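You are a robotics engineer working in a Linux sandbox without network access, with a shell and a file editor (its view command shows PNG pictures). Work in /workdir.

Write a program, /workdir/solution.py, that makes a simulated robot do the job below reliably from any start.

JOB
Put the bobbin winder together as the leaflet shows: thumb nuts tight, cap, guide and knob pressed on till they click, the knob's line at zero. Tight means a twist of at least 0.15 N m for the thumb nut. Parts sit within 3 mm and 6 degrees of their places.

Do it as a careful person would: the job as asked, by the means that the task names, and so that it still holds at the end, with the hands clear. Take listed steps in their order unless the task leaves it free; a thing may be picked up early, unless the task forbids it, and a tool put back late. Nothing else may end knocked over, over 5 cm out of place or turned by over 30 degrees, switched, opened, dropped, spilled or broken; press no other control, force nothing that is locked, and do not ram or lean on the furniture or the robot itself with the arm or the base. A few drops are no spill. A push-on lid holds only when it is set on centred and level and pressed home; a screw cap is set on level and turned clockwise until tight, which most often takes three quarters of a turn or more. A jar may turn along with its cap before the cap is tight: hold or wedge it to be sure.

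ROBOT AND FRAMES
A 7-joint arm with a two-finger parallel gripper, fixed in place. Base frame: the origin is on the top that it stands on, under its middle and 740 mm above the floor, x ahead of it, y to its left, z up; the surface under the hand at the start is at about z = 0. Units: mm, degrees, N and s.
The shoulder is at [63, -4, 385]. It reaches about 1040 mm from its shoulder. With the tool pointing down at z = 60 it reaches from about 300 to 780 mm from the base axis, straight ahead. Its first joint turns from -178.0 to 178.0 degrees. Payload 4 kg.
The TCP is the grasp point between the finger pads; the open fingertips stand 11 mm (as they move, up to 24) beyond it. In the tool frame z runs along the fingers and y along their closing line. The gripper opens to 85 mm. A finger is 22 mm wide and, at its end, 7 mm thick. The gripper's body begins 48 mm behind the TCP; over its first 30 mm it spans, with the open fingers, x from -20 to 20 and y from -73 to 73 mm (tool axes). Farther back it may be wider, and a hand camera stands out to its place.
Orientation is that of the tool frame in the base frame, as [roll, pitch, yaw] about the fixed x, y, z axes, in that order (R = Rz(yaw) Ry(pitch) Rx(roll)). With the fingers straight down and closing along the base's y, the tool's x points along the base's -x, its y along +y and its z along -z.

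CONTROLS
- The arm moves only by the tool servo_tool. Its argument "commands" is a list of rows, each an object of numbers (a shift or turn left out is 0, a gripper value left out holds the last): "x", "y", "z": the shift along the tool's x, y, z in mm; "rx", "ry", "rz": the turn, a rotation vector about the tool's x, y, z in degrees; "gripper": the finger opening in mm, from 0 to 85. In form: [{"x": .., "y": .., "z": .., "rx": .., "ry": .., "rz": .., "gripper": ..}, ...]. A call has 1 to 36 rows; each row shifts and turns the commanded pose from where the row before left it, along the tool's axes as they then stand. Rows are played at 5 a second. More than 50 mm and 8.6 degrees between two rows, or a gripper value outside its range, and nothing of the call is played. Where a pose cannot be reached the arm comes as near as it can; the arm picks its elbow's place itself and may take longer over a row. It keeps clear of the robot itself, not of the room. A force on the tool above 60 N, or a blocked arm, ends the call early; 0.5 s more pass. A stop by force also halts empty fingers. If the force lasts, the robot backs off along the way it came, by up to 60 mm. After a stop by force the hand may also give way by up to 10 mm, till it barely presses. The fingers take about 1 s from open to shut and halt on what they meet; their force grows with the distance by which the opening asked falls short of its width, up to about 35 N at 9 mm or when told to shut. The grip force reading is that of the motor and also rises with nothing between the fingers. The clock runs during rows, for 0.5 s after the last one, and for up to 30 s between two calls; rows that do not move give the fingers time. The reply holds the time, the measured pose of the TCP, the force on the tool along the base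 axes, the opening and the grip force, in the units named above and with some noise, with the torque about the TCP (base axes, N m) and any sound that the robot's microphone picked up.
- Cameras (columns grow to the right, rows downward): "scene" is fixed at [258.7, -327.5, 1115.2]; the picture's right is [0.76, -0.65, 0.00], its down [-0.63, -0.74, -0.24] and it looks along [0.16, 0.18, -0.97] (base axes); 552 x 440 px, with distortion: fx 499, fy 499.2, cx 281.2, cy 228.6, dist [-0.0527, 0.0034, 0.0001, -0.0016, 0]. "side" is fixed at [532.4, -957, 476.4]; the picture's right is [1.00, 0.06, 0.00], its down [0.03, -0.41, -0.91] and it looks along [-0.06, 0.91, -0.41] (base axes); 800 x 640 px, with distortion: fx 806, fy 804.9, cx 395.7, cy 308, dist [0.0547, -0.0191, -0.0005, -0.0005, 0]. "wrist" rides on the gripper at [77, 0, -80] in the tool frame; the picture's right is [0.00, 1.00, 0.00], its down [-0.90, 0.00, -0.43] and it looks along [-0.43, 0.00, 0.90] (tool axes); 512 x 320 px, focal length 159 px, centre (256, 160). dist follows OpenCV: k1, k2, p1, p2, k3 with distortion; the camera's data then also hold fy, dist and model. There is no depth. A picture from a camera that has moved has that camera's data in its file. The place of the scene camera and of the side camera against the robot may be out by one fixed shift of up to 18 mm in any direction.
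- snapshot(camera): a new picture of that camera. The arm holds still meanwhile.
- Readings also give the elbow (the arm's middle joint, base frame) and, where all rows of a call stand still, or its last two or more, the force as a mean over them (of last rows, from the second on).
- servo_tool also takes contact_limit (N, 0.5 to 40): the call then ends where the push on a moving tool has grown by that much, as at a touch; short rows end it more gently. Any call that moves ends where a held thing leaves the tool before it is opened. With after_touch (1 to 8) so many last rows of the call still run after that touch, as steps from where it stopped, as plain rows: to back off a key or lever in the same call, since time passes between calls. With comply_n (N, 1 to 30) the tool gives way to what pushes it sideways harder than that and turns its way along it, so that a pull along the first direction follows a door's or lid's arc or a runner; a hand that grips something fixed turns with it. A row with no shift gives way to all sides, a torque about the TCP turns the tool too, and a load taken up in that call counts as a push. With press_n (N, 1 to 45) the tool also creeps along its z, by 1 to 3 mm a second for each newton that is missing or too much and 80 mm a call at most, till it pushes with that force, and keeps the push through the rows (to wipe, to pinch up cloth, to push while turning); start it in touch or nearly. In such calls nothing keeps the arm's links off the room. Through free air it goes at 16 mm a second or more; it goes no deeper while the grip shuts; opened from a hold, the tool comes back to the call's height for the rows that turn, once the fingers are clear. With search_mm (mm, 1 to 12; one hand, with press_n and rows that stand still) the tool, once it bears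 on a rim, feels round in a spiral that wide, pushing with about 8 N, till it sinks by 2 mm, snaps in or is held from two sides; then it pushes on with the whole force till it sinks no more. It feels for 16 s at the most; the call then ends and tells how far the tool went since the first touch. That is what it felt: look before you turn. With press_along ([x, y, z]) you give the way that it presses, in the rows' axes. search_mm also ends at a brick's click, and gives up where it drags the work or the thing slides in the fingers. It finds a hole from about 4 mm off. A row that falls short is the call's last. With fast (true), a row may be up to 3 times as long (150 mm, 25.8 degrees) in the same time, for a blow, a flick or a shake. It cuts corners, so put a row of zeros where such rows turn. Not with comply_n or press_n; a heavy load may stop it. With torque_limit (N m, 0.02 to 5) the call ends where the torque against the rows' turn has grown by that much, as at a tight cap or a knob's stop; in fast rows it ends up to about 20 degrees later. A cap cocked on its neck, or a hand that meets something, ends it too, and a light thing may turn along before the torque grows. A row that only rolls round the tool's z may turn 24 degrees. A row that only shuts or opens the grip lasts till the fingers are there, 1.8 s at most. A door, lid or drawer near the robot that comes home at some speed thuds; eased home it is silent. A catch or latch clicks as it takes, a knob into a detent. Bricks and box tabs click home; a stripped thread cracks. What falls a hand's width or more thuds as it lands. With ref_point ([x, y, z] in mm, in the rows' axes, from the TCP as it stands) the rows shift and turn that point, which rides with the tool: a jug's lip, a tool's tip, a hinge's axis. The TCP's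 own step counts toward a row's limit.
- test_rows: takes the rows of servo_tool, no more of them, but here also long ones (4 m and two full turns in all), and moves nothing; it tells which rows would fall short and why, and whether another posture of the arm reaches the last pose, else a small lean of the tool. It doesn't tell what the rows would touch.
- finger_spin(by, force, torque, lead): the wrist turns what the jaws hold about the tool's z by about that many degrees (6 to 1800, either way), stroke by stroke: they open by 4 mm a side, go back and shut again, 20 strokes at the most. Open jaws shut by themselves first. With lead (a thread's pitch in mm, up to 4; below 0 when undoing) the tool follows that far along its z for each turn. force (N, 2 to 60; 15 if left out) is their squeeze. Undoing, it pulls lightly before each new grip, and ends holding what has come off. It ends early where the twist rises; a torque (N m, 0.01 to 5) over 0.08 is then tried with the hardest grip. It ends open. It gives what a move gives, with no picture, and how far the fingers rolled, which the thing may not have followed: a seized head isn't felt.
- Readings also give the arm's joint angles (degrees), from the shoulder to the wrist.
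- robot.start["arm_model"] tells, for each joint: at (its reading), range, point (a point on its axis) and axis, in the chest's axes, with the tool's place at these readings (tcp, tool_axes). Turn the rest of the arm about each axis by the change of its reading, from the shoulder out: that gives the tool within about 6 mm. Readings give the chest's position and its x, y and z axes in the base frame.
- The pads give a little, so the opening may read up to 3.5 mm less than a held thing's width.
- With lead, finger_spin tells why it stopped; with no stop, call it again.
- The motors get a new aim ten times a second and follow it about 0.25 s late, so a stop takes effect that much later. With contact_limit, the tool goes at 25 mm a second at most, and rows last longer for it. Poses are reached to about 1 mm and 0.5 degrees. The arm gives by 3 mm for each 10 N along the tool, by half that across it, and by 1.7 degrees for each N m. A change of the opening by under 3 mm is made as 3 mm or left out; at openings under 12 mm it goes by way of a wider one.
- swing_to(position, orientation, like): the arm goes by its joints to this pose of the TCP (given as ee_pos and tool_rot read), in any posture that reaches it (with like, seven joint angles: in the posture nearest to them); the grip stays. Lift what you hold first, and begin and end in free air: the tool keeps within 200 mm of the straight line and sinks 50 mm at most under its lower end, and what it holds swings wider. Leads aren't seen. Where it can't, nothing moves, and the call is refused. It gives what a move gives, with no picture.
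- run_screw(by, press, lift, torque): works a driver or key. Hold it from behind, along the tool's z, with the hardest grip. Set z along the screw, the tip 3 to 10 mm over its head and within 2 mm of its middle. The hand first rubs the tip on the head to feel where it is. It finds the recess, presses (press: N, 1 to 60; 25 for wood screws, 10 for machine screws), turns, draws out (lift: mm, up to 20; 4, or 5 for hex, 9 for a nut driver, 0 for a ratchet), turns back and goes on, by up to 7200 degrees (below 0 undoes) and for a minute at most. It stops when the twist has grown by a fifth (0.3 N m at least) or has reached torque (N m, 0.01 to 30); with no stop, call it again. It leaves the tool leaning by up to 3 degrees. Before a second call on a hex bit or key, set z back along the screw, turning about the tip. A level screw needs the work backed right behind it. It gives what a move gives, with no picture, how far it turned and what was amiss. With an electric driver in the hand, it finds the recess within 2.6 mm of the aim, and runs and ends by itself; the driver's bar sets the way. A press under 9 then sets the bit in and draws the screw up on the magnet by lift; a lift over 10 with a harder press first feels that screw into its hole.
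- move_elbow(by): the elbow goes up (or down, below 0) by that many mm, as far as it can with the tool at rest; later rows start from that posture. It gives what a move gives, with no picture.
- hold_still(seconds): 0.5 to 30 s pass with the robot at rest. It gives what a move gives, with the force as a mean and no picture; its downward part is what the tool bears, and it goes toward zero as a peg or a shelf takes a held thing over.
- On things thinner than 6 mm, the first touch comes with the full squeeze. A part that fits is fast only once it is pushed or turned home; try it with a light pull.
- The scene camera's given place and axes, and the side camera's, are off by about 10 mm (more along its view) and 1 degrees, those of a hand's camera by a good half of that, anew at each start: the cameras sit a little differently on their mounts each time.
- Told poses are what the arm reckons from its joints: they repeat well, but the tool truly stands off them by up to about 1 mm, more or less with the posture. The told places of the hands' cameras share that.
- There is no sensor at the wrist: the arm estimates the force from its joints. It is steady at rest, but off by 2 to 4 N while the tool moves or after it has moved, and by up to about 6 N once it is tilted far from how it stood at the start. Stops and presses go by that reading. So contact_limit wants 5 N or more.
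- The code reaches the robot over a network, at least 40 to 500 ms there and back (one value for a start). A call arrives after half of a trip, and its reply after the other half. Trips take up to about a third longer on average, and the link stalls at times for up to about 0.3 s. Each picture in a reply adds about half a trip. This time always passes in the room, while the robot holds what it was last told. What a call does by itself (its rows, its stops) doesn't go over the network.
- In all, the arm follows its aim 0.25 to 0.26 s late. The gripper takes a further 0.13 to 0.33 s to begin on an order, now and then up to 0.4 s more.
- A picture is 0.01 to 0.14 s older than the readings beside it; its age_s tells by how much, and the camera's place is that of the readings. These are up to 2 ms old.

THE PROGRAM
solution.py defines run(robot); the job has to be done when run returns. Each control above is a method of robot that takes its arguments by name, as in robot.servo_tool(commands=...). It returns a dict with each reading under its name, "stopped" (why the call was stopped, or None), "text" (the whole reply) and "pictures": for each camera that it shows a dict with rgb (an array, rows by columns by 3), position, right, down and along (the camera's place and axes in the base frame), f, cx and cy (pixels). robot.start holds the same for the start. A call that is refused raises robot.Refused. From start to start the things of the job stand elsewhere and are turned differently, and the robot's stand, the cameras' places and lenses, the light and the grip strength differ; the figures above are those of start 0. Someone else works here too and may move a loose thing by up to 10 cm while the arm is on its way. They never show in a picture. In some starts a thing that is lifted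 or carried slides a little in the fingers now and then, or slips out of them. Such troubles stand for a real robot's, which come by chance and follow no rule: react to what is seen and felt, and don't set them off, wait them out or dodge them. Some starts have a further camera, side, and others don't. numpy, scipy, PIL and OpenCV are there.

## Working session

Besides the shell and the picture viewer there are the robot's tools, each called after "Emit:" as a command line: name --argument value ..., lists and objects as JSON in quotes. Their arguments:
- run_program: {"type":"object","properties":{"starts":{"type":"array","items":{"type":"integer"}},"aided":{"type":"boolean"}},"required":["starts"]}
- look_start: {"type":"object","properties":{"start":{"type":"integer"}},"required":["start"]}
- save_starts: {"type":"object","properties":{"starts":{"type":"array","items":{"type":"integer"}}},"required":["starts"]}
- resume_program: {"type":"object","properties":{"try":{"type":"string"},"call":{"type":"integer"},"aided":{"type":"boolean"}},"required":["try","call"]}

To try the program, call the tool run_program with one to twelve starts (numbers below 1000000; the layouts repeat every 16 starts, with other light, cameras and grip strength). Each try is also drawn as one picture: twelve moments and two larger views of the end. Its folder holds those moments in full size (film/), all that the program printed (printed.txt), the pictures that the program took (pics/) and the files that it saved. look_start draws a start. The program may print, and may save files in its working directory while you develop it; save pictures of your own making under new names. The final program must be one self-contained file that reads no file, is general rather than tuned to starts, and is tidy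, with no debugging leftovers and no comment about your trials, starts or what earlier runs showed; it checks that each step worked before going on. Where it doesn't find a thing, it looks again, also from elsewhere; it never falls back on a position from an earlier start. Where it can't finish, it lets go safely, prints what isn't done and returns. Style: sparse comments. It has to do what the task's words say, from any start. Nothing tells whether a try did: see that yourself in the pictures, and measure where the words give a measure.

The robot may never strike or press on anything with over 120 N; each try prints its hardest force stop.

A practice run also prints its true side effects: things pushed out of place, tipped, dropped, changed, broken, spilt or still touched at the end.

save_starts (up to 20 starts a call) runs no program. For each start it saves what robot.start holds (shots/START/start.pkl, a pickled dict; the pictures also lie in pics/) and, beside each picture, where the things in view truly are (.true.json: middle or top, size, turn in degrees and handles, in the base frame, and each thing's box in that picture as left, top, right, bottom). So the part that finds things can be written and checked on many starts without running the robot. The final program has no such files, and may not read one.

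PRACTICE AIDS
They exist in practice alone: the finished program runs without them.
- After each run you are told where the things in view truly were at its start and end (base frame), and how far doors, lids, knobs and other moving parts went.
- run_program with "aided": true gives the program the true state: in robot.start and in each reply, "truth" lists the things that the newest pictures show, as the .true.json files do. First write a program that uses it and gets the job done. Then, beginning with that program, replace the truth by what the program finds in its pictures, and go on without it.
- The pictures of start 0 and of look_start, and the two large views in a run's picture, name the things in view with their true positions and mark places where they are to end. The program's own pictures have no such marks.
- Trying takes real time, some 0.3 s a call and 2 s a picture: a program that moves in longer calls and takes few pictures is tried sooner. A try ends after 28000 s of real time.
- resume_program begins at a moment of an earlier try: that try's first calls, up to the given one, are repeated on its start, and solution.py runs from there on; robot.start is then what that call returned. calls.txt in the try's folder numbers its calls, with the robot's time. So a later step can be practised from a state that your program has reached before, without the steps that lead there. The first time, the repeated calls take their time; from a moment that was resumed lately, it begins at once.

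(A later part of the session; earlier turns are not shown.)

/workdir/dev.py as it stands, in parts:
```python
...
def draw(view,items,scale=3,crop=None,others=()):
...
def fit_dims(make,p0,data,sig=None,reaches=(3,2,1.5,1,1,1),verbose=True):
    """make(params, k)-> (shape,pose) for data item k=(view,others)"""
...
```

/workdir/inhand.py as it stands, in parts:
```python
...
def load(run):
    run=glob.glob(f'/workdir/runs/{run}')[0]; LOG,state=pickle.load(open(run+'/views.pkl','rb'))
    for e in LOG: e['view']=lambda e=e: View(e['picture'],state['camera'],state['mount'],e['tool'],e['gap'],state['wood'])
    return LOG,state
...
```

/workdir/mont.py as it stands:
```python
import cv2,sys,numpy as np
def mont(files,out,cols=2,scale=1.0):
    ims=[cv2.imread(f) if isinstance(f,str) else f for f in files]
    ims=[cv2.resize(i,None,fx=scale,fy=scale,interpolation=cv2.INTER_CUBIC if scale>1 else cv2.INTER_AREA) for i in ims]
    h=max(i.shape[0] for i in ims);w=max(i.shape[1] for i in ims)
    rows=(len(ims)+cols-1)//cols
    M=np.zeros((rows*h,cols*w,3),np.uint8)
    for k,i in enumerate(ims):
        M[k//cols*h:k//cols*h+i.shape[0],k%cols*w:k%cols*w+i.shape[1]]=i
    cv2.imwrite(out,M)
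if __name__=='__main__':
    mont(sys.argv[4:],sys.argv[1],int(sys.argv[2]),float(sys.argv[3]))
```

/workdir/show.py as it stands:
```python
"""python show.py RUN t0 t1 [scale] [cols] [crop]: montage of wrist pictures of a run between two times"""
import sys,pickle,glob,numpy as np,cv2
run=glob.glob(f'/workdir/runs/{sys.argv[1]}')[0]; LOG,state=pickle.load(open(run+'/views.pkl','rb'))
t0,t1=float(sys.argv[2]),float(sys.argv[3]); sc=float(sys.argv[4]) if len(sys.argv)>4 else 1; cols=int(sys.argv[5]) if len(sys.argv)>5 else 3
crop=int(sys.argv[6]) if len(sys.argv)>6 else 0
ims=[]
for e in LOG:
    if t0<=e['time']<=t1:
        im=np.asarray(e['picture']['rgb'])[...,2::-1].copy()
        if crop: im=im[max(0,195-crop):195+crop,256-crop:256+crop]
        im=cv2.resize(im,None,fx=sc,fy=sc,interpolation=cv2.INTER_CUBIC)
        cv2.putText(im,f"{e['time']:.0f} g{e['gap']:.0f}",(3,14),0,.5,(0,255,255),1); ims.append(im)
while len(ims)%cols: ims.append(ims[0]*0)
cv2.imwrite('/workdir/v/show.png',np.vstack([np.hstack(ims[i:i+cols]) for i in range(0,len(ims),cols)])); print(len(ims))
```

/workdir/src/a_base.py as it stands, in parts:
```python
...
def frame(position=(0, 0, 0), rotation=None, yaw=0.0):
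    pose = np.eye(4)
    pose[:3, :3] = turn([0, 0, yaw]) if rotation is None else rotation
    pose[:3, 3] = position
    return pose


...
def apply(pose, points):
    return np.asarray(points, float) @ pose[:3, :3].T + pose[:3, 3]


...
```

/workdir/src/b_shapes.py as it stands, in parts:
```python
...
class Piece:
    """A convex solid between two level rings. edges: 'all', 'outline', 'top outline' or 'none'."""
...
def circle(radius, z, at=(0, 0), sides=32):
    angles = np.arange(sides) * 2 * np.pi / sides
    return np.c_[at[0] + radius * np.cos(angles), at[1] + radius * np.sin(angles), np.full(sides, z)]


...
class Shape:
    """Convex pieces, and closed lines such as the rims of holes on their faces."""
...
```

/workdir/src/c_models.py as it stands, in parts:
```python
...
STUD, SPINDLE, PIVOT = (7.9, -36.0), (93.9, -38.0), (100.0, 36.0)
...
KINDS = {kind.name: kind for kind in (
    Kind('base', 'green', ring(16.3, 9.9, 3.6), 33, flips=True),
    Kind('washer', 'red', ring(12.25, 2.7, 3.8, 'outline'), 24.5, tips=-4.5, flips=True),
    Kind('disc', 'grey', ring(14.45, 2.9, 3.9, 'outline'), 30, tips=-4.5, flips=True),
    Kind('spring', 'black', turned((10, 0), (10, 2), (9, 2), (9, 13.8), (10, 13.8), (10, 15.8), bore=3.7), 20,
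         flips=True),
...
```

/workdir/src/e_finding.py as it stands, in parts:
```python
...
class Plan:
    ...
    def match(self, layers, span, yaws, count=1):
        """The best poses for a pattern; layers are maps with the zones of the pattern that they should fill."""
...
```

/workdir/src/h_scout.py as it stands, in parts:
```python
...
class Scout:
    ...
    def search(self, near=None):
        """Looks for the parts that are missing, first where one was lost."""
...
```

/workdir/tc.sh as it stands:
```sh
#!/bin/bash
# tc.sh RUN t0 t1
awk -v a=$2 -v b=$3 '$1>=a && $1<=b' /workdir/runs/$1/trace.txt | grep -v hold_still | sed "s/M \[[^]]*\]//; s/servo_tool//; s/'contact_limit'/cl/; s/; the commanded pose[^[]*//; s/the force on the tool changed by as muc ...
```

View /workdir/v/show.png

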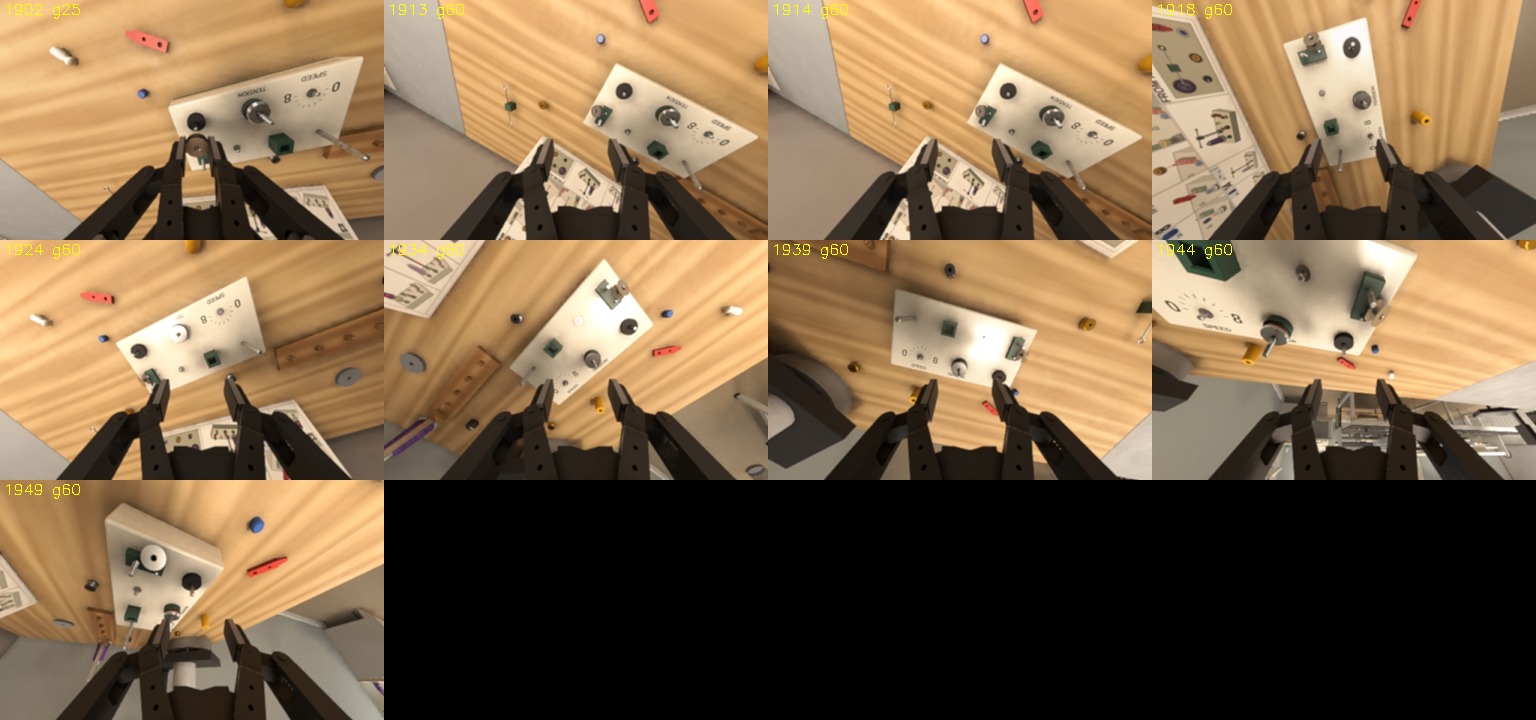

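```bash
cd /workdir && grep -n "DROP washer" -B6 -A22 runs/022_start4/log.txt | grep -v "track\|measure" | cut -c1-150 | head -40; echo; ./tc.sh 022_start6 383 393 220; echo; ./tc.sh 022_start0 2270 2290 220; grep -n "pad t" -A14 runs/022_start0/log.txt | grep -v track | cut -c1-150 | sed -n 8,30p
```

```text
29-   tick 0.8 [-0.   0.2 -1.9] 0.2
30-washer t 265.5 rack [385. 135.  25.] lean 0.0 tilt -10.0 cost 0.2 
32-   review {'washer': 0.68} [385.9 136.1  25.3]
33-   near 0.8 [-0.5 -0.4 -0. ] 23.9 T[-0.8  0.5 -0.6] tilt 0/0
35:   DROP washer from [ 412. -123.  148.]
36-   TROUBLE 289.6 dropped on purpose
37-   on pin 0.07 [ 0.  -0.1 -0.7] | 0.07 [-0.  -0.1 -0.7] 1.0 False 
38-   seek washer {'upright': (0.13, [469.0, -185.0, 56.0])}
42-   review {'washer': 0.03} [386.7 135.7  25.3]
43-   seek washer {'upright': (0.03, [399.0, 170.0, 14.0])}
44-washer t 498.9 rack [303. 223.  25.] lean 0.0 tilt -10.0 cost 0.3 
46-   review {'washer': 0.69} [303.4 223.6  25.3]
47-   near 0.75 [-0.4 -0.1 -0. ] 23.9 T[-0.5  0.4 -0.7] tilt 0/0
53-   enter 0.0  -6.5 off [0.2 0. ] F [-0.9, -0.9, 1.4]
55-   down 68.8 want 69.3 [-0.3  0.1  4.8] 0.55
57-   on pin 0.67 [-0.1 -0.   0.5] | 0.59 [-0.   0.   0.4] 6.0 True T[-0.9  0.4  0.3] tilt 0/0

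383.6  15 {cl: 8} [344.3, 230.6, 41.7] F [-1.3, -1.3, 0.9]  gap 38.8 0.1  
386.3  3 {cl: 8} [344.2, 231.7, 37.6] F [0.0, -1.6, -0.3]  gap 38.8 0.1  
388.6  8 {'press_n': 8, } [344.6, 231.3, 36.6] F [-1.9, -2.1, 8.3]  gap 38.8 1.4  
390.4  1 {} [345.0, 231.2, 37.6] F [-0.8, -0.8, 10.4]  gap 30.0 19.2  
392.1  2 {cl: 15} [343.9, 231.2, 40.9] F [1.5, -1.5, 0.2]  gap 24.0 0.0 row 2: the held thing left the tool[] 

2270.3  6 {} [349.3, -28.0, 101.4] F [-0.5, 0.4, 1.6]  gap 45.0 3.2  
2273.4 swing_to 0 {} [406.0, -56.8, 182.0] F [-1.3, 1.4, -0.6]  gap 45.0 3.8  [-28, 26, -31, 136, -110, -21, -34]
2275.8 swing_to 0 {} [494.9, 6.6, 195.5] F [-0.7, 0.9, 0.9]  gap 45.0 3.8  [-17, 27, -20, 130, -83, -6, -20]
2278.0 swing_to 0 {} [514.3, 78.0, 195.4] F [-1.2, 1.3, 0.5]  gap 45.0 3.3  [-10, 30, -15, 125, -53, 6, -8]
2281.6 swing_to 0 {} [451.9, 53.2, 163.6] F [0.2, 0.3, 0.9]  gap 45.0 3.8  [7, 33, -1, 115, 1, 33, 22]
2284.1  1 {} [452.0, 53.3, 163.5] F [0.4, 0.2, 1.3]  gap 60.5 0.0  
366-   seek pad {'upright': (0.58, [349.0, -28.0, 4.0]), 'lying': (0.1, [349.0, -18.0, 26.0])}
367-   settled 0.58 T[-0.2  0.2 -0.6] tilt 0/0 3
368:pad t 2245.7 nothing [349. -28.   4.] lean 0.0 tilt 0.0 cost 0.5 
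369-   review {'pad': 0.71} [348.7 -28.3   4.2]
370-   near 0.67 [-0.   0.1 -0.2] -0.3 T[-0.3  0.  -1. ] tilt 0/0
371-   measure 0.32 [-0.3  0.1 -0.3  0. ] | 0.42 [ 0.   0.2  6.  -0. ]  T[0.3 0.5 0.1] tilt 12/0
372-   refused [ -28.   26.  -31.  136. -110.  -21.  -34.] [-10.  29. -15. 125. -55.   6.  -6.] 2
373-   measure 0.1 [-0.1 -0.2 -0.1 -0.1] | 0.54 [ -0.   -0.2  -6.6 -30.5]  T[ 1.1 -0.6 -0.3] tilt 12/0
374-   TROUBLE 2282.7 the part is no longer seen between the fingers
375-   on pin 0.03 [-0.  -0.   0.2] | 0.39 [ 1.5  0.1 58.7] 16.0 False 
376-   seek pad {'upright': (0.16, [416.0, 40.0, 59.0]), 'lying': (0.3, [399.0, -19.0, 81.0])}
377-   refused [  48.   32.    2.  110.   30.   45. -120.] [  89.   24.    0.  122.   33.   43. -125.] 2
378-   refused [  69.   28.    1.  116.   32.   44. -123.] [  89.   24.    0.  122.   33.   43. -125.] 1
379-   seek pad {'upright': (0.04, [297.0, 333.0, 17.0]), 'lying': (0.12, [404.0, 216.0, 39.0])}
380-   on pin 0.09 [ 0.  -0.  -0.6] | 0.73 [-0.2 -0.8 56.8] 32.0 False 
381-   tick 0.73 [-0.2 -0.8 56.8] 0.2
382:pad t 2727.8 pin [452.  51. 115.] lean 32.0 tilt 0.0 cost 0.0 
383-   review {'pad': 0.8} [452.   51.1 114.7]
384-   near 0.65 [ 0.  -0.2  0.1] 111.2 T[ 0.6 -0.8 -0.2] tilt 32/32
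386-   on pin 0.1 [-0.  -0.1 -0.1] | 0.4 [ 0.2  0.4 60.5] 26.0 False 
387-   on pin 0.09 [-0.1 -0.2 -0.4] | 0.37 [ 0.4  0.5 56.2] 22.0 False 
388-   TROUBLE 2757.2 the part is not on its pin
389-   on pin 0.75 [-0.2  0.4 -0.6] | 0.77 [-0.4  0.4 -0.4] 1.0 False T[-0.4 -0.  -0.9] tilt 0/0
```

```bash
cd /workdir && for r in runs/016* runs/021* runs/022*; do echo -n "${r:5} "; awk '/^pad t/{p=1; printf "\n    %s %s %s | ", $3, $(NF-2),$4 } /^holder t/{p=0} p&&/measure/{printf "m%s/%s(%s) ", $2, $NF, (/SLID/?"S":"")} p&&/enter/{printf "E%s ", $3 $4} p&&/TROUBLE|DROP/{printf "!%s ", $1} p&&/on pin/{printf "P%s ", $3}' $r/log.txt | cut -c1-210; echo; done | grep -v '^$' | paste -sd' ' | sed 's/ \(0[12][0-9]_start\)/\n\1/g' | sed 's/  */ /g' | cut -c1-330
```

```text
016_start0 1580.7 -30.0 nothing | m0.41/1/1() m0.35/0/0() m0.37/0/0() EBLOCKED-2.8 m-9.5/one']() P0.78 P0.82 
016_start1 1270.5 -20.0 nothing | m0.25/1/1() m0.29/1/1() m0.34/0/0() EBLOCKED-3.1 !TROUBLE P0.77 1338.9 10.0 pin | P0.91 P0.84 
016_start10 
016_start11 
016_start12 
016_start13 1312.8 -20.0 nothing | m0.33/0/0() m0.43/0/0() m0.44/0/0() E-4.5off !TROUBLE P0.81 1380.5 0.0 pin | P0.69 P0.8 
016_start14 1242.3 10.0 nothing | m0.19/0/0() m0.16/0/0() m0.21/0/0() EBLOCKED-4.2 P0.92 P0.86 
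016_start2 1239.0 -10.0 nothing | !TROUBLE 1264.6 -10.0 nothing | m0.31/0/0() m0.28/0/0() m0.28/0/0() EBLOCKED-3.1 P0.85 P0.78 
016_start4 1343.1 -10.0 nothing | m0.2/0/0() m0.19/0/0() m0.23/0/0() E-5.4off P0.74 P0.67 
016_start5 
016_start6 1366.5 -20.0 nothing | m0.35/0/0() m0.37/1/0() m0.32/1/0() EBLOCKED-2.6 !TROUBLE 1412.3 cost nothing | P0.13 !TROUBLE P0.12 !TROUBLE P0.13 !TROUBLE P0.16 !TROUBLE 2352.4 cost nothing | P0.1 !TROUBLE P0.15 !TROUBLE P0.12 !TROUBLE P0.14 !TROUBLE P0.15 !TROUBLE P0.12 !TROUBLE P0.15 !TROUBLE 
016_start7 
021_start10 2414.9 -30.0 nothing | m0.49/0/0() m0.49/0/0() m0.51/0/0() E-5.6off P0.83 P0.69 
021_start12 2062.2 -30.0 nothing | m0.36/0/0(S) m0.49/32/0() m0.3/25/0() !TROUBLE 2130.1 -10.0 nothing | m0.38/179/1() m0.44/179/0() m0.45/179/0() EBLOCKED-3.4 P0.71 P0.75 
021_start3 1343.6 -10.0 nothing | m0.29/0/0() m0.33/0/0() m0.27/0/0() E-5.9off P0.83 P0.82 
021_start5 2186.3 -20.0 nothing | m0.34/0/0() m0.34/0/0() m0.36/0/0() E-4.3off P0.76 P0.78 
021_start7 1478.8 10.0 nothing | m0.3/0/0() m0.22/0/0() m0.25/0/0() E-6.1off P0.88 P0.8 
021_start8 1554.5 -40.0 nothing | m0.37/0/0() !DROP !TROUBLE 1598.0 -30.0 nothing | m0.37/1/1(S) m0.36/22/0() m0.38/22/0() EBLOCKED2.7 m0.21/1/0() EBLOCKED1.8 m0.21/3/0() EBLOCKED1.1 m0.15/5/0() EBLOCKED0.3 m0.36/6/0() EBLOCKED-1.4 m0.35/7/0() EBLOCKED-1.7 P0.13 P0.1 1886.3 cost nothing | m0.26/90/90() m0.23/0/0() 1944.5 10.0 no
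022_start0 2189.1 -30.0 nothing | m0.39/0/1() !DROP !TROUBLE 2245.7 0.0 nothing | m0.32/12/0() m0.1/12/0() !TROUBLE P0.03 P0.09 2727.8 0.0 pin | P0.1 P0.09 !TROUBLE P0.75 
022_start1 1759.4 -20.0 nothing | m0.35/0/1() m0.31/0/0() m0.43/0/0() E-4.4off P0.78 P0.78 
022_start2 1649.7 -10.0 nothing | m0.35/0/0() m0.35/1/0(S) m0.55/33/0() m0.53/34/0() EBLOCKED1.6 m0.33/23/0() EBLOCKED-0.4 m0.33/23/0() EBLOCKED-0.6 m0.36/22/0() EBLOCKED-2.8 P0.92 P0.82 
022_start4 4525.8 -10.0 nothing | m0.26/0/0() m0.24/0/0() m0.24/0/0() E-3.9off P0.67 P0.7 
022_start6 2434.7 -20.0 nothing | m0.42/0/0() m0.46/0/0() m0.54/0/0() E-3.0off P0.8 P0.76 
022_start9 3336.1 -10.0 nothing | m0.4/0/0() m0.38/0/0() m0.34/0/0() E-6.4off P0.75 P0.78 
```

```bash
cd /workdir && cat inhand.py && cat > t35.py <<'EOF'
from dev import *
from inhand import load
ims=[]
for run,t0,t1 in (('022_start0',2260,2283),('022_start2',1660,1700),('022_start4',4540,4560)):
    L=load(run)
    for e,v in L:
        if t0<e['time']<t1 and e['hold'] is not None:
            pose=e['tool']@e['hold']; ims.append(draw(v,[(KINDS['pad'].shape,pose)],3,(apply(pose,[0,0,4]),60)))
print(len(ims)); ims=ims[:8]
while len(ims)%4: ims.append(ims[0]*0)
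cv2.imwrite('v/a.png',np.vstack([np.hstack(ims[i:i+4]) for i in range(0,len(ims),4)]))
EOF
OMP_NUM_THREADS=1 python t35.py
```

```text
from dev import *
import sys
def load(run):
    run=glob.glob(f'/workdir/runs/{run}')[0]; LOG,state=pickle.load(open(run+'/views.pkl','rb'))
    for e in LOG: e['view']=lambda e=e: View(e['picture'],state['camera'],state['mount'],e['tool'],e['gap'],state['wood'])
    return LOG,state
if __name__=='__main__':
    LOG,state=load(sys.argv[1]); rows=[]
    for step in map(int,sys.argv[2].split(',')):
        idx=[i for i,e in enumerate(LOG) if e['step']==step and e['hold'] is not None][:3]; kind=STEPS[step].kind
        hold=LOG[idx[0]]['hold']; ims=[]
        v=LOG[idx[0]-1]['view'](); c=apply(v.tool@hold,kind.centre)-4*v.tool[:3,2]*-1
        ims.append(draw(v,[],5,(c,28)))
        for k,i in enumerate(idx):
            v=LOG[i]['view'](); c=apply(v.tool@hold,kind.centre)
            if k==0: ims.append(draw(v,[],5,(c,28)))
            ims.append(draw(v,[(kind.shape,v.tool@hold)],5,(c,28)))
        rows+=ims+[ims[0]*0]*(5-len(ims))
    mont(rows,'v/show.png',5)Traceback (most recent call last):
  File "/workdir/t35.py", line 6, in <module>
    for e,v in L:
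        ^^^
ValueError: too many values to unpack (expected 2)
```

```bash
cd /workdir && cat > t35.py <<'EOF'
from inhand import *
ims=[]
for run,t0,t1 in (('022_start0',2260,2283),('022_start2',1660,1700),('022_start4',4540,4560)):
    L,_=load(run)
    for e in L:
        if t0<e['time']<t1 and e['hold'] is not None:
            v=e['view'](); pose=e['tool']@e['hold']; ims.append(draw(v,[(KINDS['pad'].shape,pose)],2,(apply(pose,[0,0,4]),65)))
print(len(ims)); ims=ims[:10]
mont(ims,'v/a.png',5)
EOF
OMP_NUM_THREADS=1 python t35.py
```

```text
11
```

View /workdir/v/a.png

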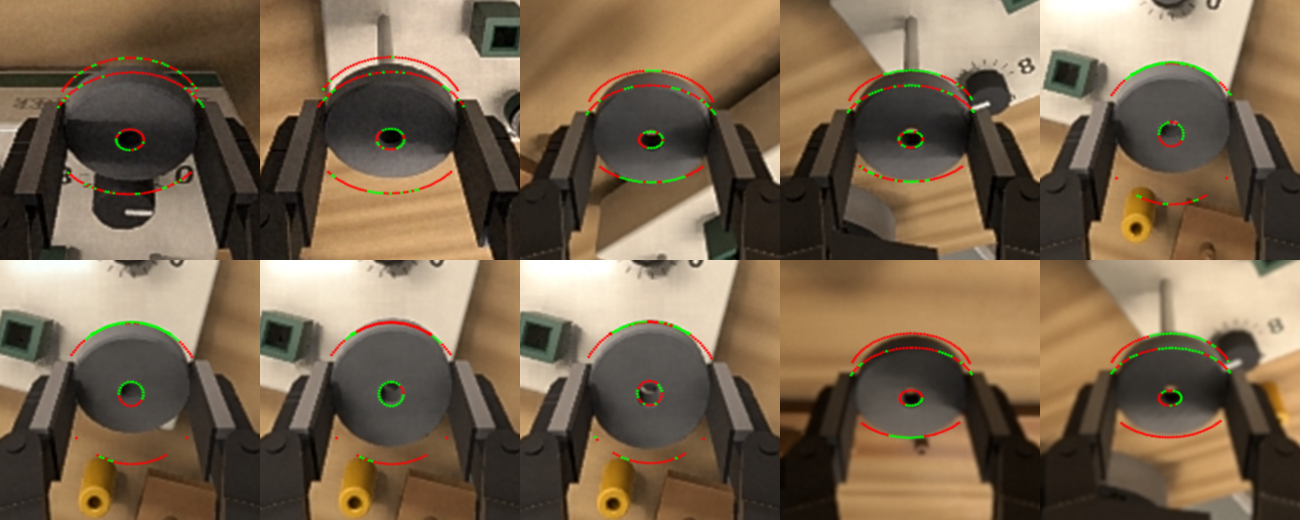

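```bash
cd /workdir && cat > t36.py <<'EOF'
from inhand import *
def oval(a,b,h,c,d):
    s=np.array([a,b,1]); return Shape([Piece(circle(1,0)*s,circle(1,h)*s,True,'all')],[circle(1,h)*[c,d,1]])
ims=[]
for run in ('022_start4','022_start1','022_start6','022_start9','021_start3','021_start5','021_start7'):
    L,_=load(run); D=[e for e in L if e['step']==14 and e['hold'] is not None][:3]
    data=[(e['view'](),()) for e in D]
    def make(p,k): return oval(p['a'],p['b'],p['h'],p['c'],p['d']), D[k]['tool']@D[k]['taken']@frame([p['x'],p['y'],0])
    print(run,D[0]['gap'],end=' ')
    p=fit_dims(make,dict(a=26,b=23,h=8.5,c=4.6,d=4,x=0,y=0),data)
    ims.append(draw(data[1][0],[make(p,1)],2,(make(p,1)[1][:3,3],65)))
mont(ims[:5],'v/a.png',5)
EOF
OMP_NUM_THREADS=1 python t36.py
```

```text
022_start4 44.8 a=25.76(0.07) b=22.43(0.06) h=9.14(0.08) c=3.55(0.12) d=3.84(0.09) x=0.12(0.08) y=-0.17(0.03) | q 0.80 med 0.16
022_start1 44.9 a=25.80(0.07) b=21.97(0.04) h=9.08(0.06) c=5.25(0.11) d=3.87(0.07) x=0.34(0.09) y=-0.25(0.03) | q 0.88 med 0.17
022_start6 44.4 a=25.67(0.07) b=22.25(0.05) h=9.26(0.05) c=5.39(0.10) d=4.54(0.07) x=0.47(0.08) y=0.12(0.03) | q 0.83 med 0.22
022_start9 44.5 a=25.76(0.08) b=22.57(0.05) h=9.16(0.08) c=5.43(0.14) d=3.53(0.07) x=0.68(0.08) y=-0.09(0.03) | q 0.84 med 0.19
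021_start3 45.3 a=27.62(0.05) b=22.96(0.04) h=7.04(0.06) c=4.32(0.10) d=4.01(0.06) x=-1.55(0.07) y=-0.07(0.02) | q 0.88 med 0.14
021_start5 44.8 a=25.94(0.07) b=22.44(0.04) h=9.15(0.06) c=5.06(0.09) d=4.03(0.06) x=0.14(0.08) y=-0.24(0.02) | q 0.85 med 0.18
021_start7 44.4 a=27.20(0.07) b=23.23(0.05) h=6.58(0.17) c=4.83(0.08) d=3.71(0.08) x=-0.92(0.09) y=-0.18(0.02) | q 0.83 med 0.16
```

View /workdir/v/a.png

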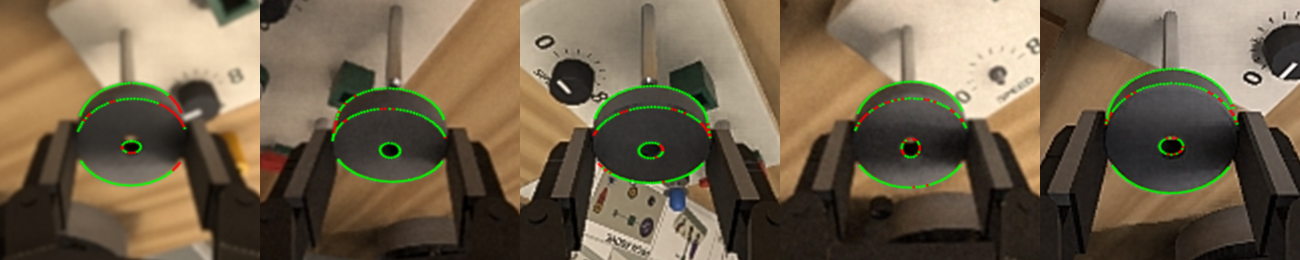

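```bash
cd /workdir && cat > t37.py <<'EOF'
from inhand import *
L,S=load('022_start4'); ims=[]
c=apply(S['housing'],[*STUD,70])
for e in L:
    if 285<e['time']<345:
        v=e['view'](); im=draw(v,[],3,(c,36)); cv2.putText(im,f"{e['time']:.0f}",(3,14),0,.5,(0,255,255),1); ims.append(im)
        print(e['time'],[(t['name'][:8],np.round(t['centre']).tolist(),t['tilt']) for t in (e['truth'] or []) if 'washer' in t['name'] and t['centre'][2]>40])
mont(ims[:12],'v/a.png',6)
EOF
OMP_NUM_THREADS=1 python t37.py
```

```text
295.0 [('felt was', [411.0, -122.0, 102.0], 40)]
296.6 [('felt was', [411.0, -122.0, 102.0], 40)]
300.2 [('felt was', [411.0, -122.0, 102.0], 40)]
306.0 [('felt was', [411.0, -122.0, 102.0], 40)]
310.8 [('felt was', [411.0, -122.0, 102.0], 40)]
314.1 [('felt was', [411.0, -122.0, 102.0], 40)]
324.1 [('felt was', [411.0, -122.0, 102.0], 40)]
328.6 [('felt was', [411.0, -122.0, 102.0], 40)]
337.2 [('felt was', [411.0, -122.0, 102.0], 40)]
```

View /workdir/v/a.png

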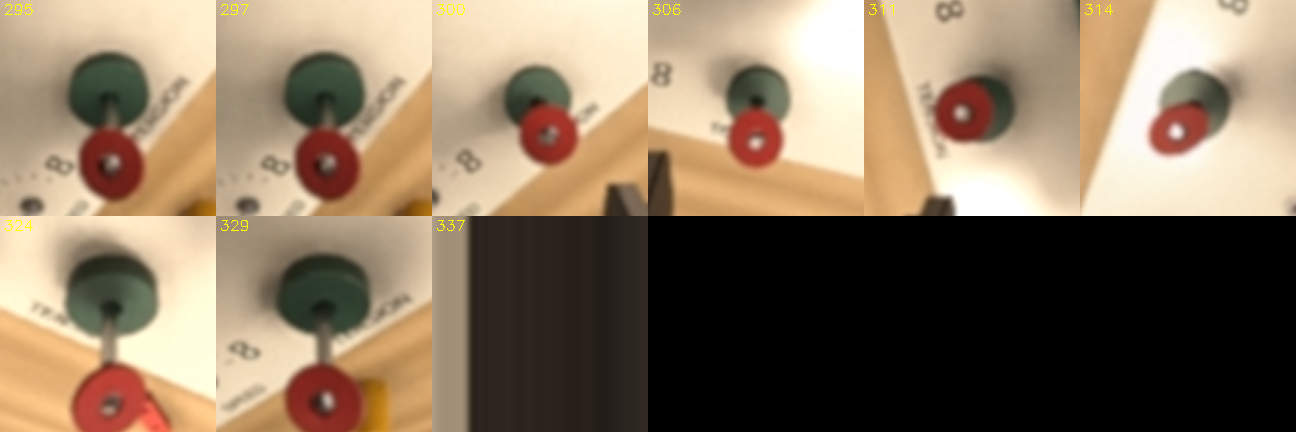

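```bash
cd /workdir && cat > fl.py <<'EOF'
import sys,re,glob
for g in sys.argv[1:]:
  for f in sorted(glob.glob(f'/workdir/runs/{g}/log.txt')):
    L=open(f).read().splitlines(); T=open(f.replace('log.txt','trace.txt')).read().splitlines()
    for l in L:
        m=re.match(r'(disc|washer) t ([\d.]+) nothing (\[.*\]) lean (\S+) tilt (\S+)',l)
        if m and float(m[4])<8:
            i=next((i for i,t in enumerate(T) if float(t.split()[0])>float(m[2]) and 'contact_limit' in t),None)
            seg=[t for t in T[i:i+8] if 'hold_still' not in t][1:5]
            print(f.split('/')[-2],m[1],m[3],m[5],' | '.join('%s z%s Fz%s g%s'%('P' if 'press' in t else '',re.search(r'\} \[[-\d.]+, [-\d.]+, ([-\d.]+)\]',t)[1],re.search(r'F \[[-\d.]+, [-\d.]+, ([-\d.]+)\]',t)[1],re.search(r'gap (\S+ \S+)',t)[1]) for t in seg))
EOF
python fl.py '016*' '02*'
```

```text
016_start7 disc [547. 315.   2.] 0.0  z78.4 Fz1.7 g45.1 0.1 |  z78.5 Fz0.9 g24.4 40.9 |  z78.8 Fz-8.5 g24.4 40.9 |  z159.3 Fz-22.4 g24.8 40.4
016_start7 disc [457. 216.  55.] -20.0  z78.4 Fz1.7 g45.1 0.1 |  z78.5 Fz0.9 g24.4 40.9 |  z78.8 Fz-8.5 g24.4 40.9 |  z159.3 Fz-22.4 g24.8 40.4
016_start7 disc [546. 314.   1.] 0.0  z78.4 Fz1.7 g45.1 0.1 |  z78.5 Fz0.9 g24.4 40.9 |  z78.8 Fz-8.5 g24.4 40.9 |  z159.3 Fz-22.4 g24.8 40.4
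016_start7 disc [546. 316.   1.] 0.0  z78.4 Fz1.7 g45.1 0.1 |  z78.5 Fz0.9 g24.4 40.9 |  z78.8 Fz-8.5 g24.4 40.9 |  z159.3 Fz-22.4 g24.8 40.4
016_start7 disc [546. 316.   1.] 0.0  z78.4 Fz1.7 g45.1 0.1 |  z78.5 Fz0.9 g24.4 40.9 |  z78.8 Fz-8.5 g24.4 40.9 |  z159.3 Fz-22.4 g24.8 40.4
016_start7 disc [546. 317.   1.] 0.0  z78.4 Fz1.7 g45.1 0.1 |  z78.5 Fz0.9 g24.4 40.9 |  z78.8 Fz-8.5 g24.4 40.9 |  z159.3 Fz-22.4 g24.8 40.4
016_start7 disc [546. 314.   2.] 0.0  z78.4 Fz1.7 g45.1 0.1 |  z78.5 Fz0.9 g24.4 40.9 |  z78.8 Fz-8.5 g24.4 40.9 |  z159.3 Fz-22.4 g24.8 40.4
016_start7 disc [547. 315.   2.] 0.0  z78.4 Fz1.7 g45.1 0.1 |  z78.5 Fz0.9 g24.4 40.9 |  z78.8 Fz-8.5 g24.4 40.9 |  z159.3 Fz-22.4 g24.8 40.4
016_start7 disc [546. 316.   1.] 0.0  z78.4 Fz1.7 g45.1 0.1 |  z78.5 Fz0.9 g24.4 40.9 |  z78.8 Fz-8.5 g24.4 40.9 |  z159.3 Fz-22.4 g24.8 40.4
016_start7 disc [547. 314.   1.] 0.0  z78.4 Fz1.7 g45.1 0.1 |  z78.5 Fz0.9 g24.4 40.9 |  z78.8 Fz-8.5 g24.4 40.9 |  z159.3 Fz-22.4 g24.8 40.4
016_start7 disc [546. 315.   1.] 0.0  z78.4 Fz1.7 g45.1 0.1 |  z78.5 Fz0.9 g24.4 40.9 |  z78.8 Fz-8.5 g24.4 40.9 |  z159.3 Fz-22.4 g24.8 40.4
016_start7 disc [547. 315.   1.] 0.0  z78.4 Fz1.7 g45.1 0.1 |  z78.5 Fz0.9 g24.4 40.9 |  z78.8 Fz-8.5 g24.4 40.9 |  z159.3 Fz-22.4 g24.8 40.4
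016_start7 disc [547. 315.   2.] 0.0  z78.4 Fz1.7 g45.1 0.1 |  z78.5 Fz0.9 g24.4 40.9 |  z78.8 Fz-8.5 g24.4 40.9 |  z159.3 Fz-22.4 g24.8 40.4
016_start7 disc [546. 315.   1.] 0.0  z78.4 Fz1.7 g45.1 0.1 |  z78.5 Fz0.9 g24.4 40.9 |  z78.8 Fz-8.5 g24.4 40.9 |  z159.3 Fz-22.4 g24.8 40.4
016_start7 disc [546. 314.   1.] 0.0  z78.4 Fz1.7 g45.1 0.1 |  z78.5 Fz0.9 g24.4 40.9 |  z78.8 Fz-8.5 g24.4 40.9 |  z159.3 Fz-22.4 g24.8 40.4
016_start7 disc [546. 316.   1.] 0.0  z78.4 Fz1.7 g45.1 0.1 |  z78.5 Fz0.9 g24.4 40.9 |  z78.8 Fz-8.5 g24.4 40.9 |  z159.3 Fz-22.4 g24.8 40.4
016_start7 disc [546. 315.   1.] 0.0  z78.4 Fz1.7 g45.1 0.1 |  z78.5 Fz0.9 g24.4 40.9 |  z78.8 Fz-8.5 g24.4 40.9 |  z159.3 Fz-22.4 g24.8 40.4
016_start7 disc [546. 314.   1.] 0.0  z78.4 Fz1.7 g45.1 0.1 |  z78.5 Fz0.9 g24.4 40.9 |  z78.8 Fz-8.5 g24.4 40.9 |  z159.3 Fz-22.4 g24.8 40.4
016_start7 disc [547. 314.   1.] 0.0  z78.4 Fz1.7 g45.1 0.1 |  z78.5 Fz0.9 g24.4 40.9 |  z78.8 Fz-8.5 g24.4 40.9 |  z159.3 Fz-22.4 g24.8 40.4
016_start7 disc [481. 345.  55.] 0.0  z78.4 Fz1.7 g45.1 0.1 |  z78.5 Fz0.9 g24.4 40.9 |  z78.8 Fz-8.5 g24.4 40.9 |  z159.3 Fz-22.4 g24.8 40.4
016_start7 disc [547. 314.   1.] 0.0  z78.4 Fz1.7 g45.1 0.1 |  z78.5 Fz0.9 g24.4 40.9 |  z78.8 Fz-8.5 g24.4 40.9 |  z159.3 Fz-22.4 g24.8 40.4
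016_start7 disc [547. 316.   1.] 0.0  z78.4 Fz1.7 g45.1 0.1 |  z78.5 Fz0.9 g24.4 40.9 |  z78.8 Fz-8.5 g24.4 40.9 |  z159.3 Fz-22.4 g24.8 40.4
016_start7 disc [547. 316.   1.] 0.0  z78.4 Fz1.7 g45.1 0.1 |  z78.5 Fz0.9 g24.4 40.9 |  z78.8 Fz-8.5 g24.4 40.9 |  z159.3 Fz-22.4 g24.8 40.4
016_start7 disc [482. 344.  55.] 0.0  z78.4 Fz1.7 g45.1 0.1 |  z78.5 Fz0.9 g24.4 40.9 |  z78.8 Fz-8.5 g24.4 40.9 |  z159.3 Fz-22.4 g24.8 40.4
016_start7 disc [546. 314.   1.] 0.0  z78.4 Fz0.5 g45.1 0.2 |  z78.4 Fz1.7 g26.4 41.3 |  z78.4 Fz-5.4 g26.4 40.3 |  z147.3 Fz-23.7 g24.4 40.9
016_start7 disc [484. 347.  55.] 0.0  z78.4 Fz0.5 g45.1 0.2 |  z78.4 Fz1.7 g26.4 41.3 |  z78.4 Fz-5.4 g26.4 40.3 |  z147.3 Fz-23.7 g24.4 40.9
016_start7 disc [235. 395.   1.] 10.0 
016_start7 disc [545. 314.   2.] 0.0 
016_start7 disc [233. 391.   1.] 10.0 
021_start10 washer [426.  -6.   1.] -20.0  z89.0 Fz0.5 g41.3 0.1 |  z89.4 Fz1.4 g41.3 0.0 |  z87.8 Fz0.3 g41.3 0.1 |  z194.7 Fz-1.9 g41.3 0.0
021_start10 washer [428.  -8.   1.] -20.0  z89.0 Fz0.5 g41.3 0.1 |  z89.4 Fz1.4 g41.3 0.0 |  z87.8 Fz0.3 g41.3 0.1 |  z194.7 Fz-1.9 g41.3 0.0
021_start12 washer [468.  -7.  55.] 10.0  z80.5 Fz0.9 g39.3 0.1 | P z78.2 Fz6.0 g39.3 0.8 |  z79.8 Fz8.4 g24.4 25.1 |  z82.3 Fz2.7 g17.6 0.2
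021_start12 washer [467.  -6.  55.] 10.0  z80.5 Fz1.0 g40.7 0.0 | P z78.2 Fz6.0 g40.3 0.3 |  z80.4 Fz12.4 g23.1 20.5 |  z82.7 Fz0.7 g20.4 0.4
021_start12 washer [468.  -7.  55.] 10.0  z80.6 Fz0.9 g39.7 0.1 | P z78.2 Fz6.2 g39.7 0.3 |  z80.3 Fz10.5 g23.1 19.8 |  z82.5 Fz1.3 g17.6 0.1
021_start12 washer [468.  -8.  56.] 10.0  z79.6 Fz0.2 g39.7 0.0 | P z78.1 Fz7.5 g39.7 1.1 |  z80.3 Fz11.1 g23.1 19.9 |  z82.6 Fz0.3 g20.8 0.5
021_start12 washer [469.  -9.  56.] 10.0  z80.6 Fz0.6 g39.7 0.0 | P z78.2 Fz6.1 g39.7 0.8 |  z80.3 Fz10.0 g22.9 19.1 |  z82.6 Fz3.0 g17.6 0.5
021_start12 washer [469. -11.  56.] 10.0  z80.9 Fz0.7 g39.7 0.1 | P z77.9 Fz6.4 g39.7 0.7 |  z79.7 Fz8.8 g24.4 23.7 |  z82.4 Fz1.2 g23.5 1.1
021_start5 disc [377. 247.   2.] 20.0  z26.7 Fz1.1 g44.8 0.0 | P z23.7 Fz6.0 g45.2 0.3 |  z25.8 Fz10.7 g28.8 16.5 |  z28.1 Fz1.0 g28.8 16.9
022_start0 washer [ 271. -422.    2.] 0.0  z24.1 Fz0.7 g35.3 0.0 | P z23.1 Fz6.9 g34.1 0.1 |  z24.1 Fz9.5 g23.9 17.1 |  z25.1 Fz0.4 g23.9 16.6
022_start1 washer [477. 115.   1.] 10.0  z30.0 Fz-0.5 g33.6 0.1 |  z100.8 Fz0.7 g33.6 0.1 |  z100.3 Fz1.1 g39.6 0.0 |  z119.5 Fz-0.7 g39.6 0.1
022_start1 washer [477. 115.   1.] -10.0  z26.1 Fz0.7 g34.0 0.0 | P z24.7 Fz7.6 g34.0 0.2 |  z25.4 Fz8.4 g24.4 23.7 |  z27.6 Fz0.4 g24.4 23.5
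022_start1 washer [473. 125.   1.] 0.0  z24.4 Fz1.8 g33.6 0.1 | P z23.3 Fz8.3 g33.6 0.9 |  z24.1 Fz7.0 g24.4 22.1 |  z26.2 Fz-0.2 g24.4 21.3
022_start6 disc [344. 231.  15.] 0.0  z37.6 Fz-0.3 g38.8 0.1 | P z36.6 Fz8.3 g38.8 1.4 |  z37.6 Fz10.4 g30.0 19.2 |  z40.9 Fz0.2 g24.0 0.0
022_start6 disc [344. 231.  15.] 0.0  z38.4 Fz0.4 g38.0 0.1 | P z36.6 Fz8.5 g38.0 0.6 |  z37.5 Fz8.0 g30.0 19.1 |  z40.7 Fz1.0 g24.0 0.1
022_start6 disc [344. 230.  15.] 0.0  z39.1 Fz1.1 g38.8 0.0 | P z36.6 Fz9.0 g39.2 0.5 |  z37.6 Fz11.1 g29.2 19.2 |  z40.0 Fz-0.8 g28.0 15.6
022_start6 disc [343. 232.  15.] 0.0  z38.9 Fz1.2 g38.8 0.0 | P z36.6 Fz8.6 g39.2 1.7 |  z37.5 Fz11.2 g29.2 18.4 |  z39.9 Fz-0.5 g29.2 17.9
022_start9 washer [464. 193.   1.] 0.0  z25.3 Fz1.9 g33.1 0.1 | P z22.9 Fz7.1 g33.1 0.0 |  z23.8 Fz7.1 g25.0 21.1 |  z27.0 Fz-2.3 g25.0 20.4
```

```bash
cd /workdir && grep -n "DROP mast" -A22 runs/022_start4/log.txt | grep -v track | cut -c1-140 | head -16; echo; grep -n "DROP cone\|cone t" -A3 runs/022_start4/log.txt | cut -c1-150 | head -12; ./tc.sh 022_start4 4668 4683 150;  ./tc.sh 022_start4 4722 4734 150; python show.py 022_start4 4672 4745 0.6 5
```

```text
436:   DROP mast from [341. 219. 115.]
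437-   TROUBLE 5339.0 dropped on purpose
439-   review {'mast': 0.03} [226.4 302.1  88.5]
440-   seek mast {'lying': (0.08, [299.0, 281.0, 18.0])}
441-   new mast 0.58 [429. 243.   6.] 90.0
442-   seek mast {'lying': (0.5, [431.0, 242.0, 5.0])}
443-   leaning [(0.24, 83), (0.24, 83), (0.23, 85), (0.22, 82)]
444-   settled 0.5 T[-0.8 -0.5 -0.6] tilt 90/90 3
445-   new mast 0.49 [418. 237.   5.] 90.0
446-   new mast 0.38 [449. 250.   5.] 90.0
447-mast t 5425.6 nothing [431. 242.   5.] lean 90.0 tilt 0.0 cost 2.1 stage
448-   review {'mast': 0.0} [430.5 242.4   5. ]
449-   seek mast {'lying': (0.0, False)}
450-   leaning [(0.33, 84), (0.31, 84), (0.24, 77), (0.22, 78)]
451-   settled 0.0 False 3
452-   new mast 0.54 [430. 242.   5.] 90.0

373:cone t 4657.4 nothing [176. 379.  44.] lean 0.0 tilt -10.0 cost 0.4 
374-   review {'cone': 0.76} [174.3 379.   44. ]
375-   near 0.61 [-0.1 -0.1  0.1] -0.5 T[ 0.8  0.7 -0.7] tilt 0/0
376-   measure 0.64 [-0.2  0.2 -0.1  0.2] | 0.65 [-0.   0.2 -0.3  0.2]  T[ 0.8  0.9 -0.8] tilt 0/0
--
381:cone t 4710.3 nothing [306. 510.  22.] lean 95.0 tilt 0.0 cost 0.8 stage
382-   review {'cone': 0.66} [305.8 511.1  22. ]
383-   near 0.78 [-0.1  0.3 -0.2] 25.7 T[-0.3  0.3  0.3] tilt 94/95
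384-   TROUBLE 4732.7 the part slipped out of the fingers
4670.0  16 {cl: 8} [177.9, 377.7, 77.2] F [0.3, -1.4, 1.6]  gap 68.4 0.0  
4672.8  3 {cl: 8} [176.1, 378.7, 73.7] F [-0.5, -1.5, 2.0]  gap 68.4 0.1  
4674.8  1 {} [175.8, 378.5, 73.6] F [-0.7, -1.3, 1.3]  gap 43.7 24.1  
4676.0  2 {cl: 15} [176.9, 378.6, 78.0] F [-2.4, -2.0, -0.3]  gap 43.7 24.4  
4677.9  6 {} [189.1, 374.5, 153.3] F [-0.6, -2.3, -0.8]  gap 43.7 25.3  
4681.5 swing_to 0 {} [208.9, 415.7, 259.0] F [-2.0, -3.1, 1.1]  gap 21.7 1.1 the held thing left the tool['heard: thud'] [63, 21, 0, 114, -18, 34, -63
4724.6  16 {cl: 8} [312.1, 511.0, 47.3] F [-0.6, -0.9, 1.0]  gap 52.1 0.0  
4727.5  3 {cl: 8} [312.3, 511.7, 42.3] F [-0.7, -0.4, 0.1]  gap 52.1 0.1  
4729.5  1 {} [312.4, 512.1, 42.7] F [-0.4, -0.4, 0.0]  gap 44.8 24.8  
4730.6  2 {cl: 15} [312.1, 511.9, 48.1] F [-1.1, -0.5, -0.2]  gap 44.8 24.8  
4732.7  6 {} [317.4, 503.6, 122.3] F [-0.7, -2.0, 1.0]  gap 32.7 1.0 row 6: the held thing left the tool[] 
10
```

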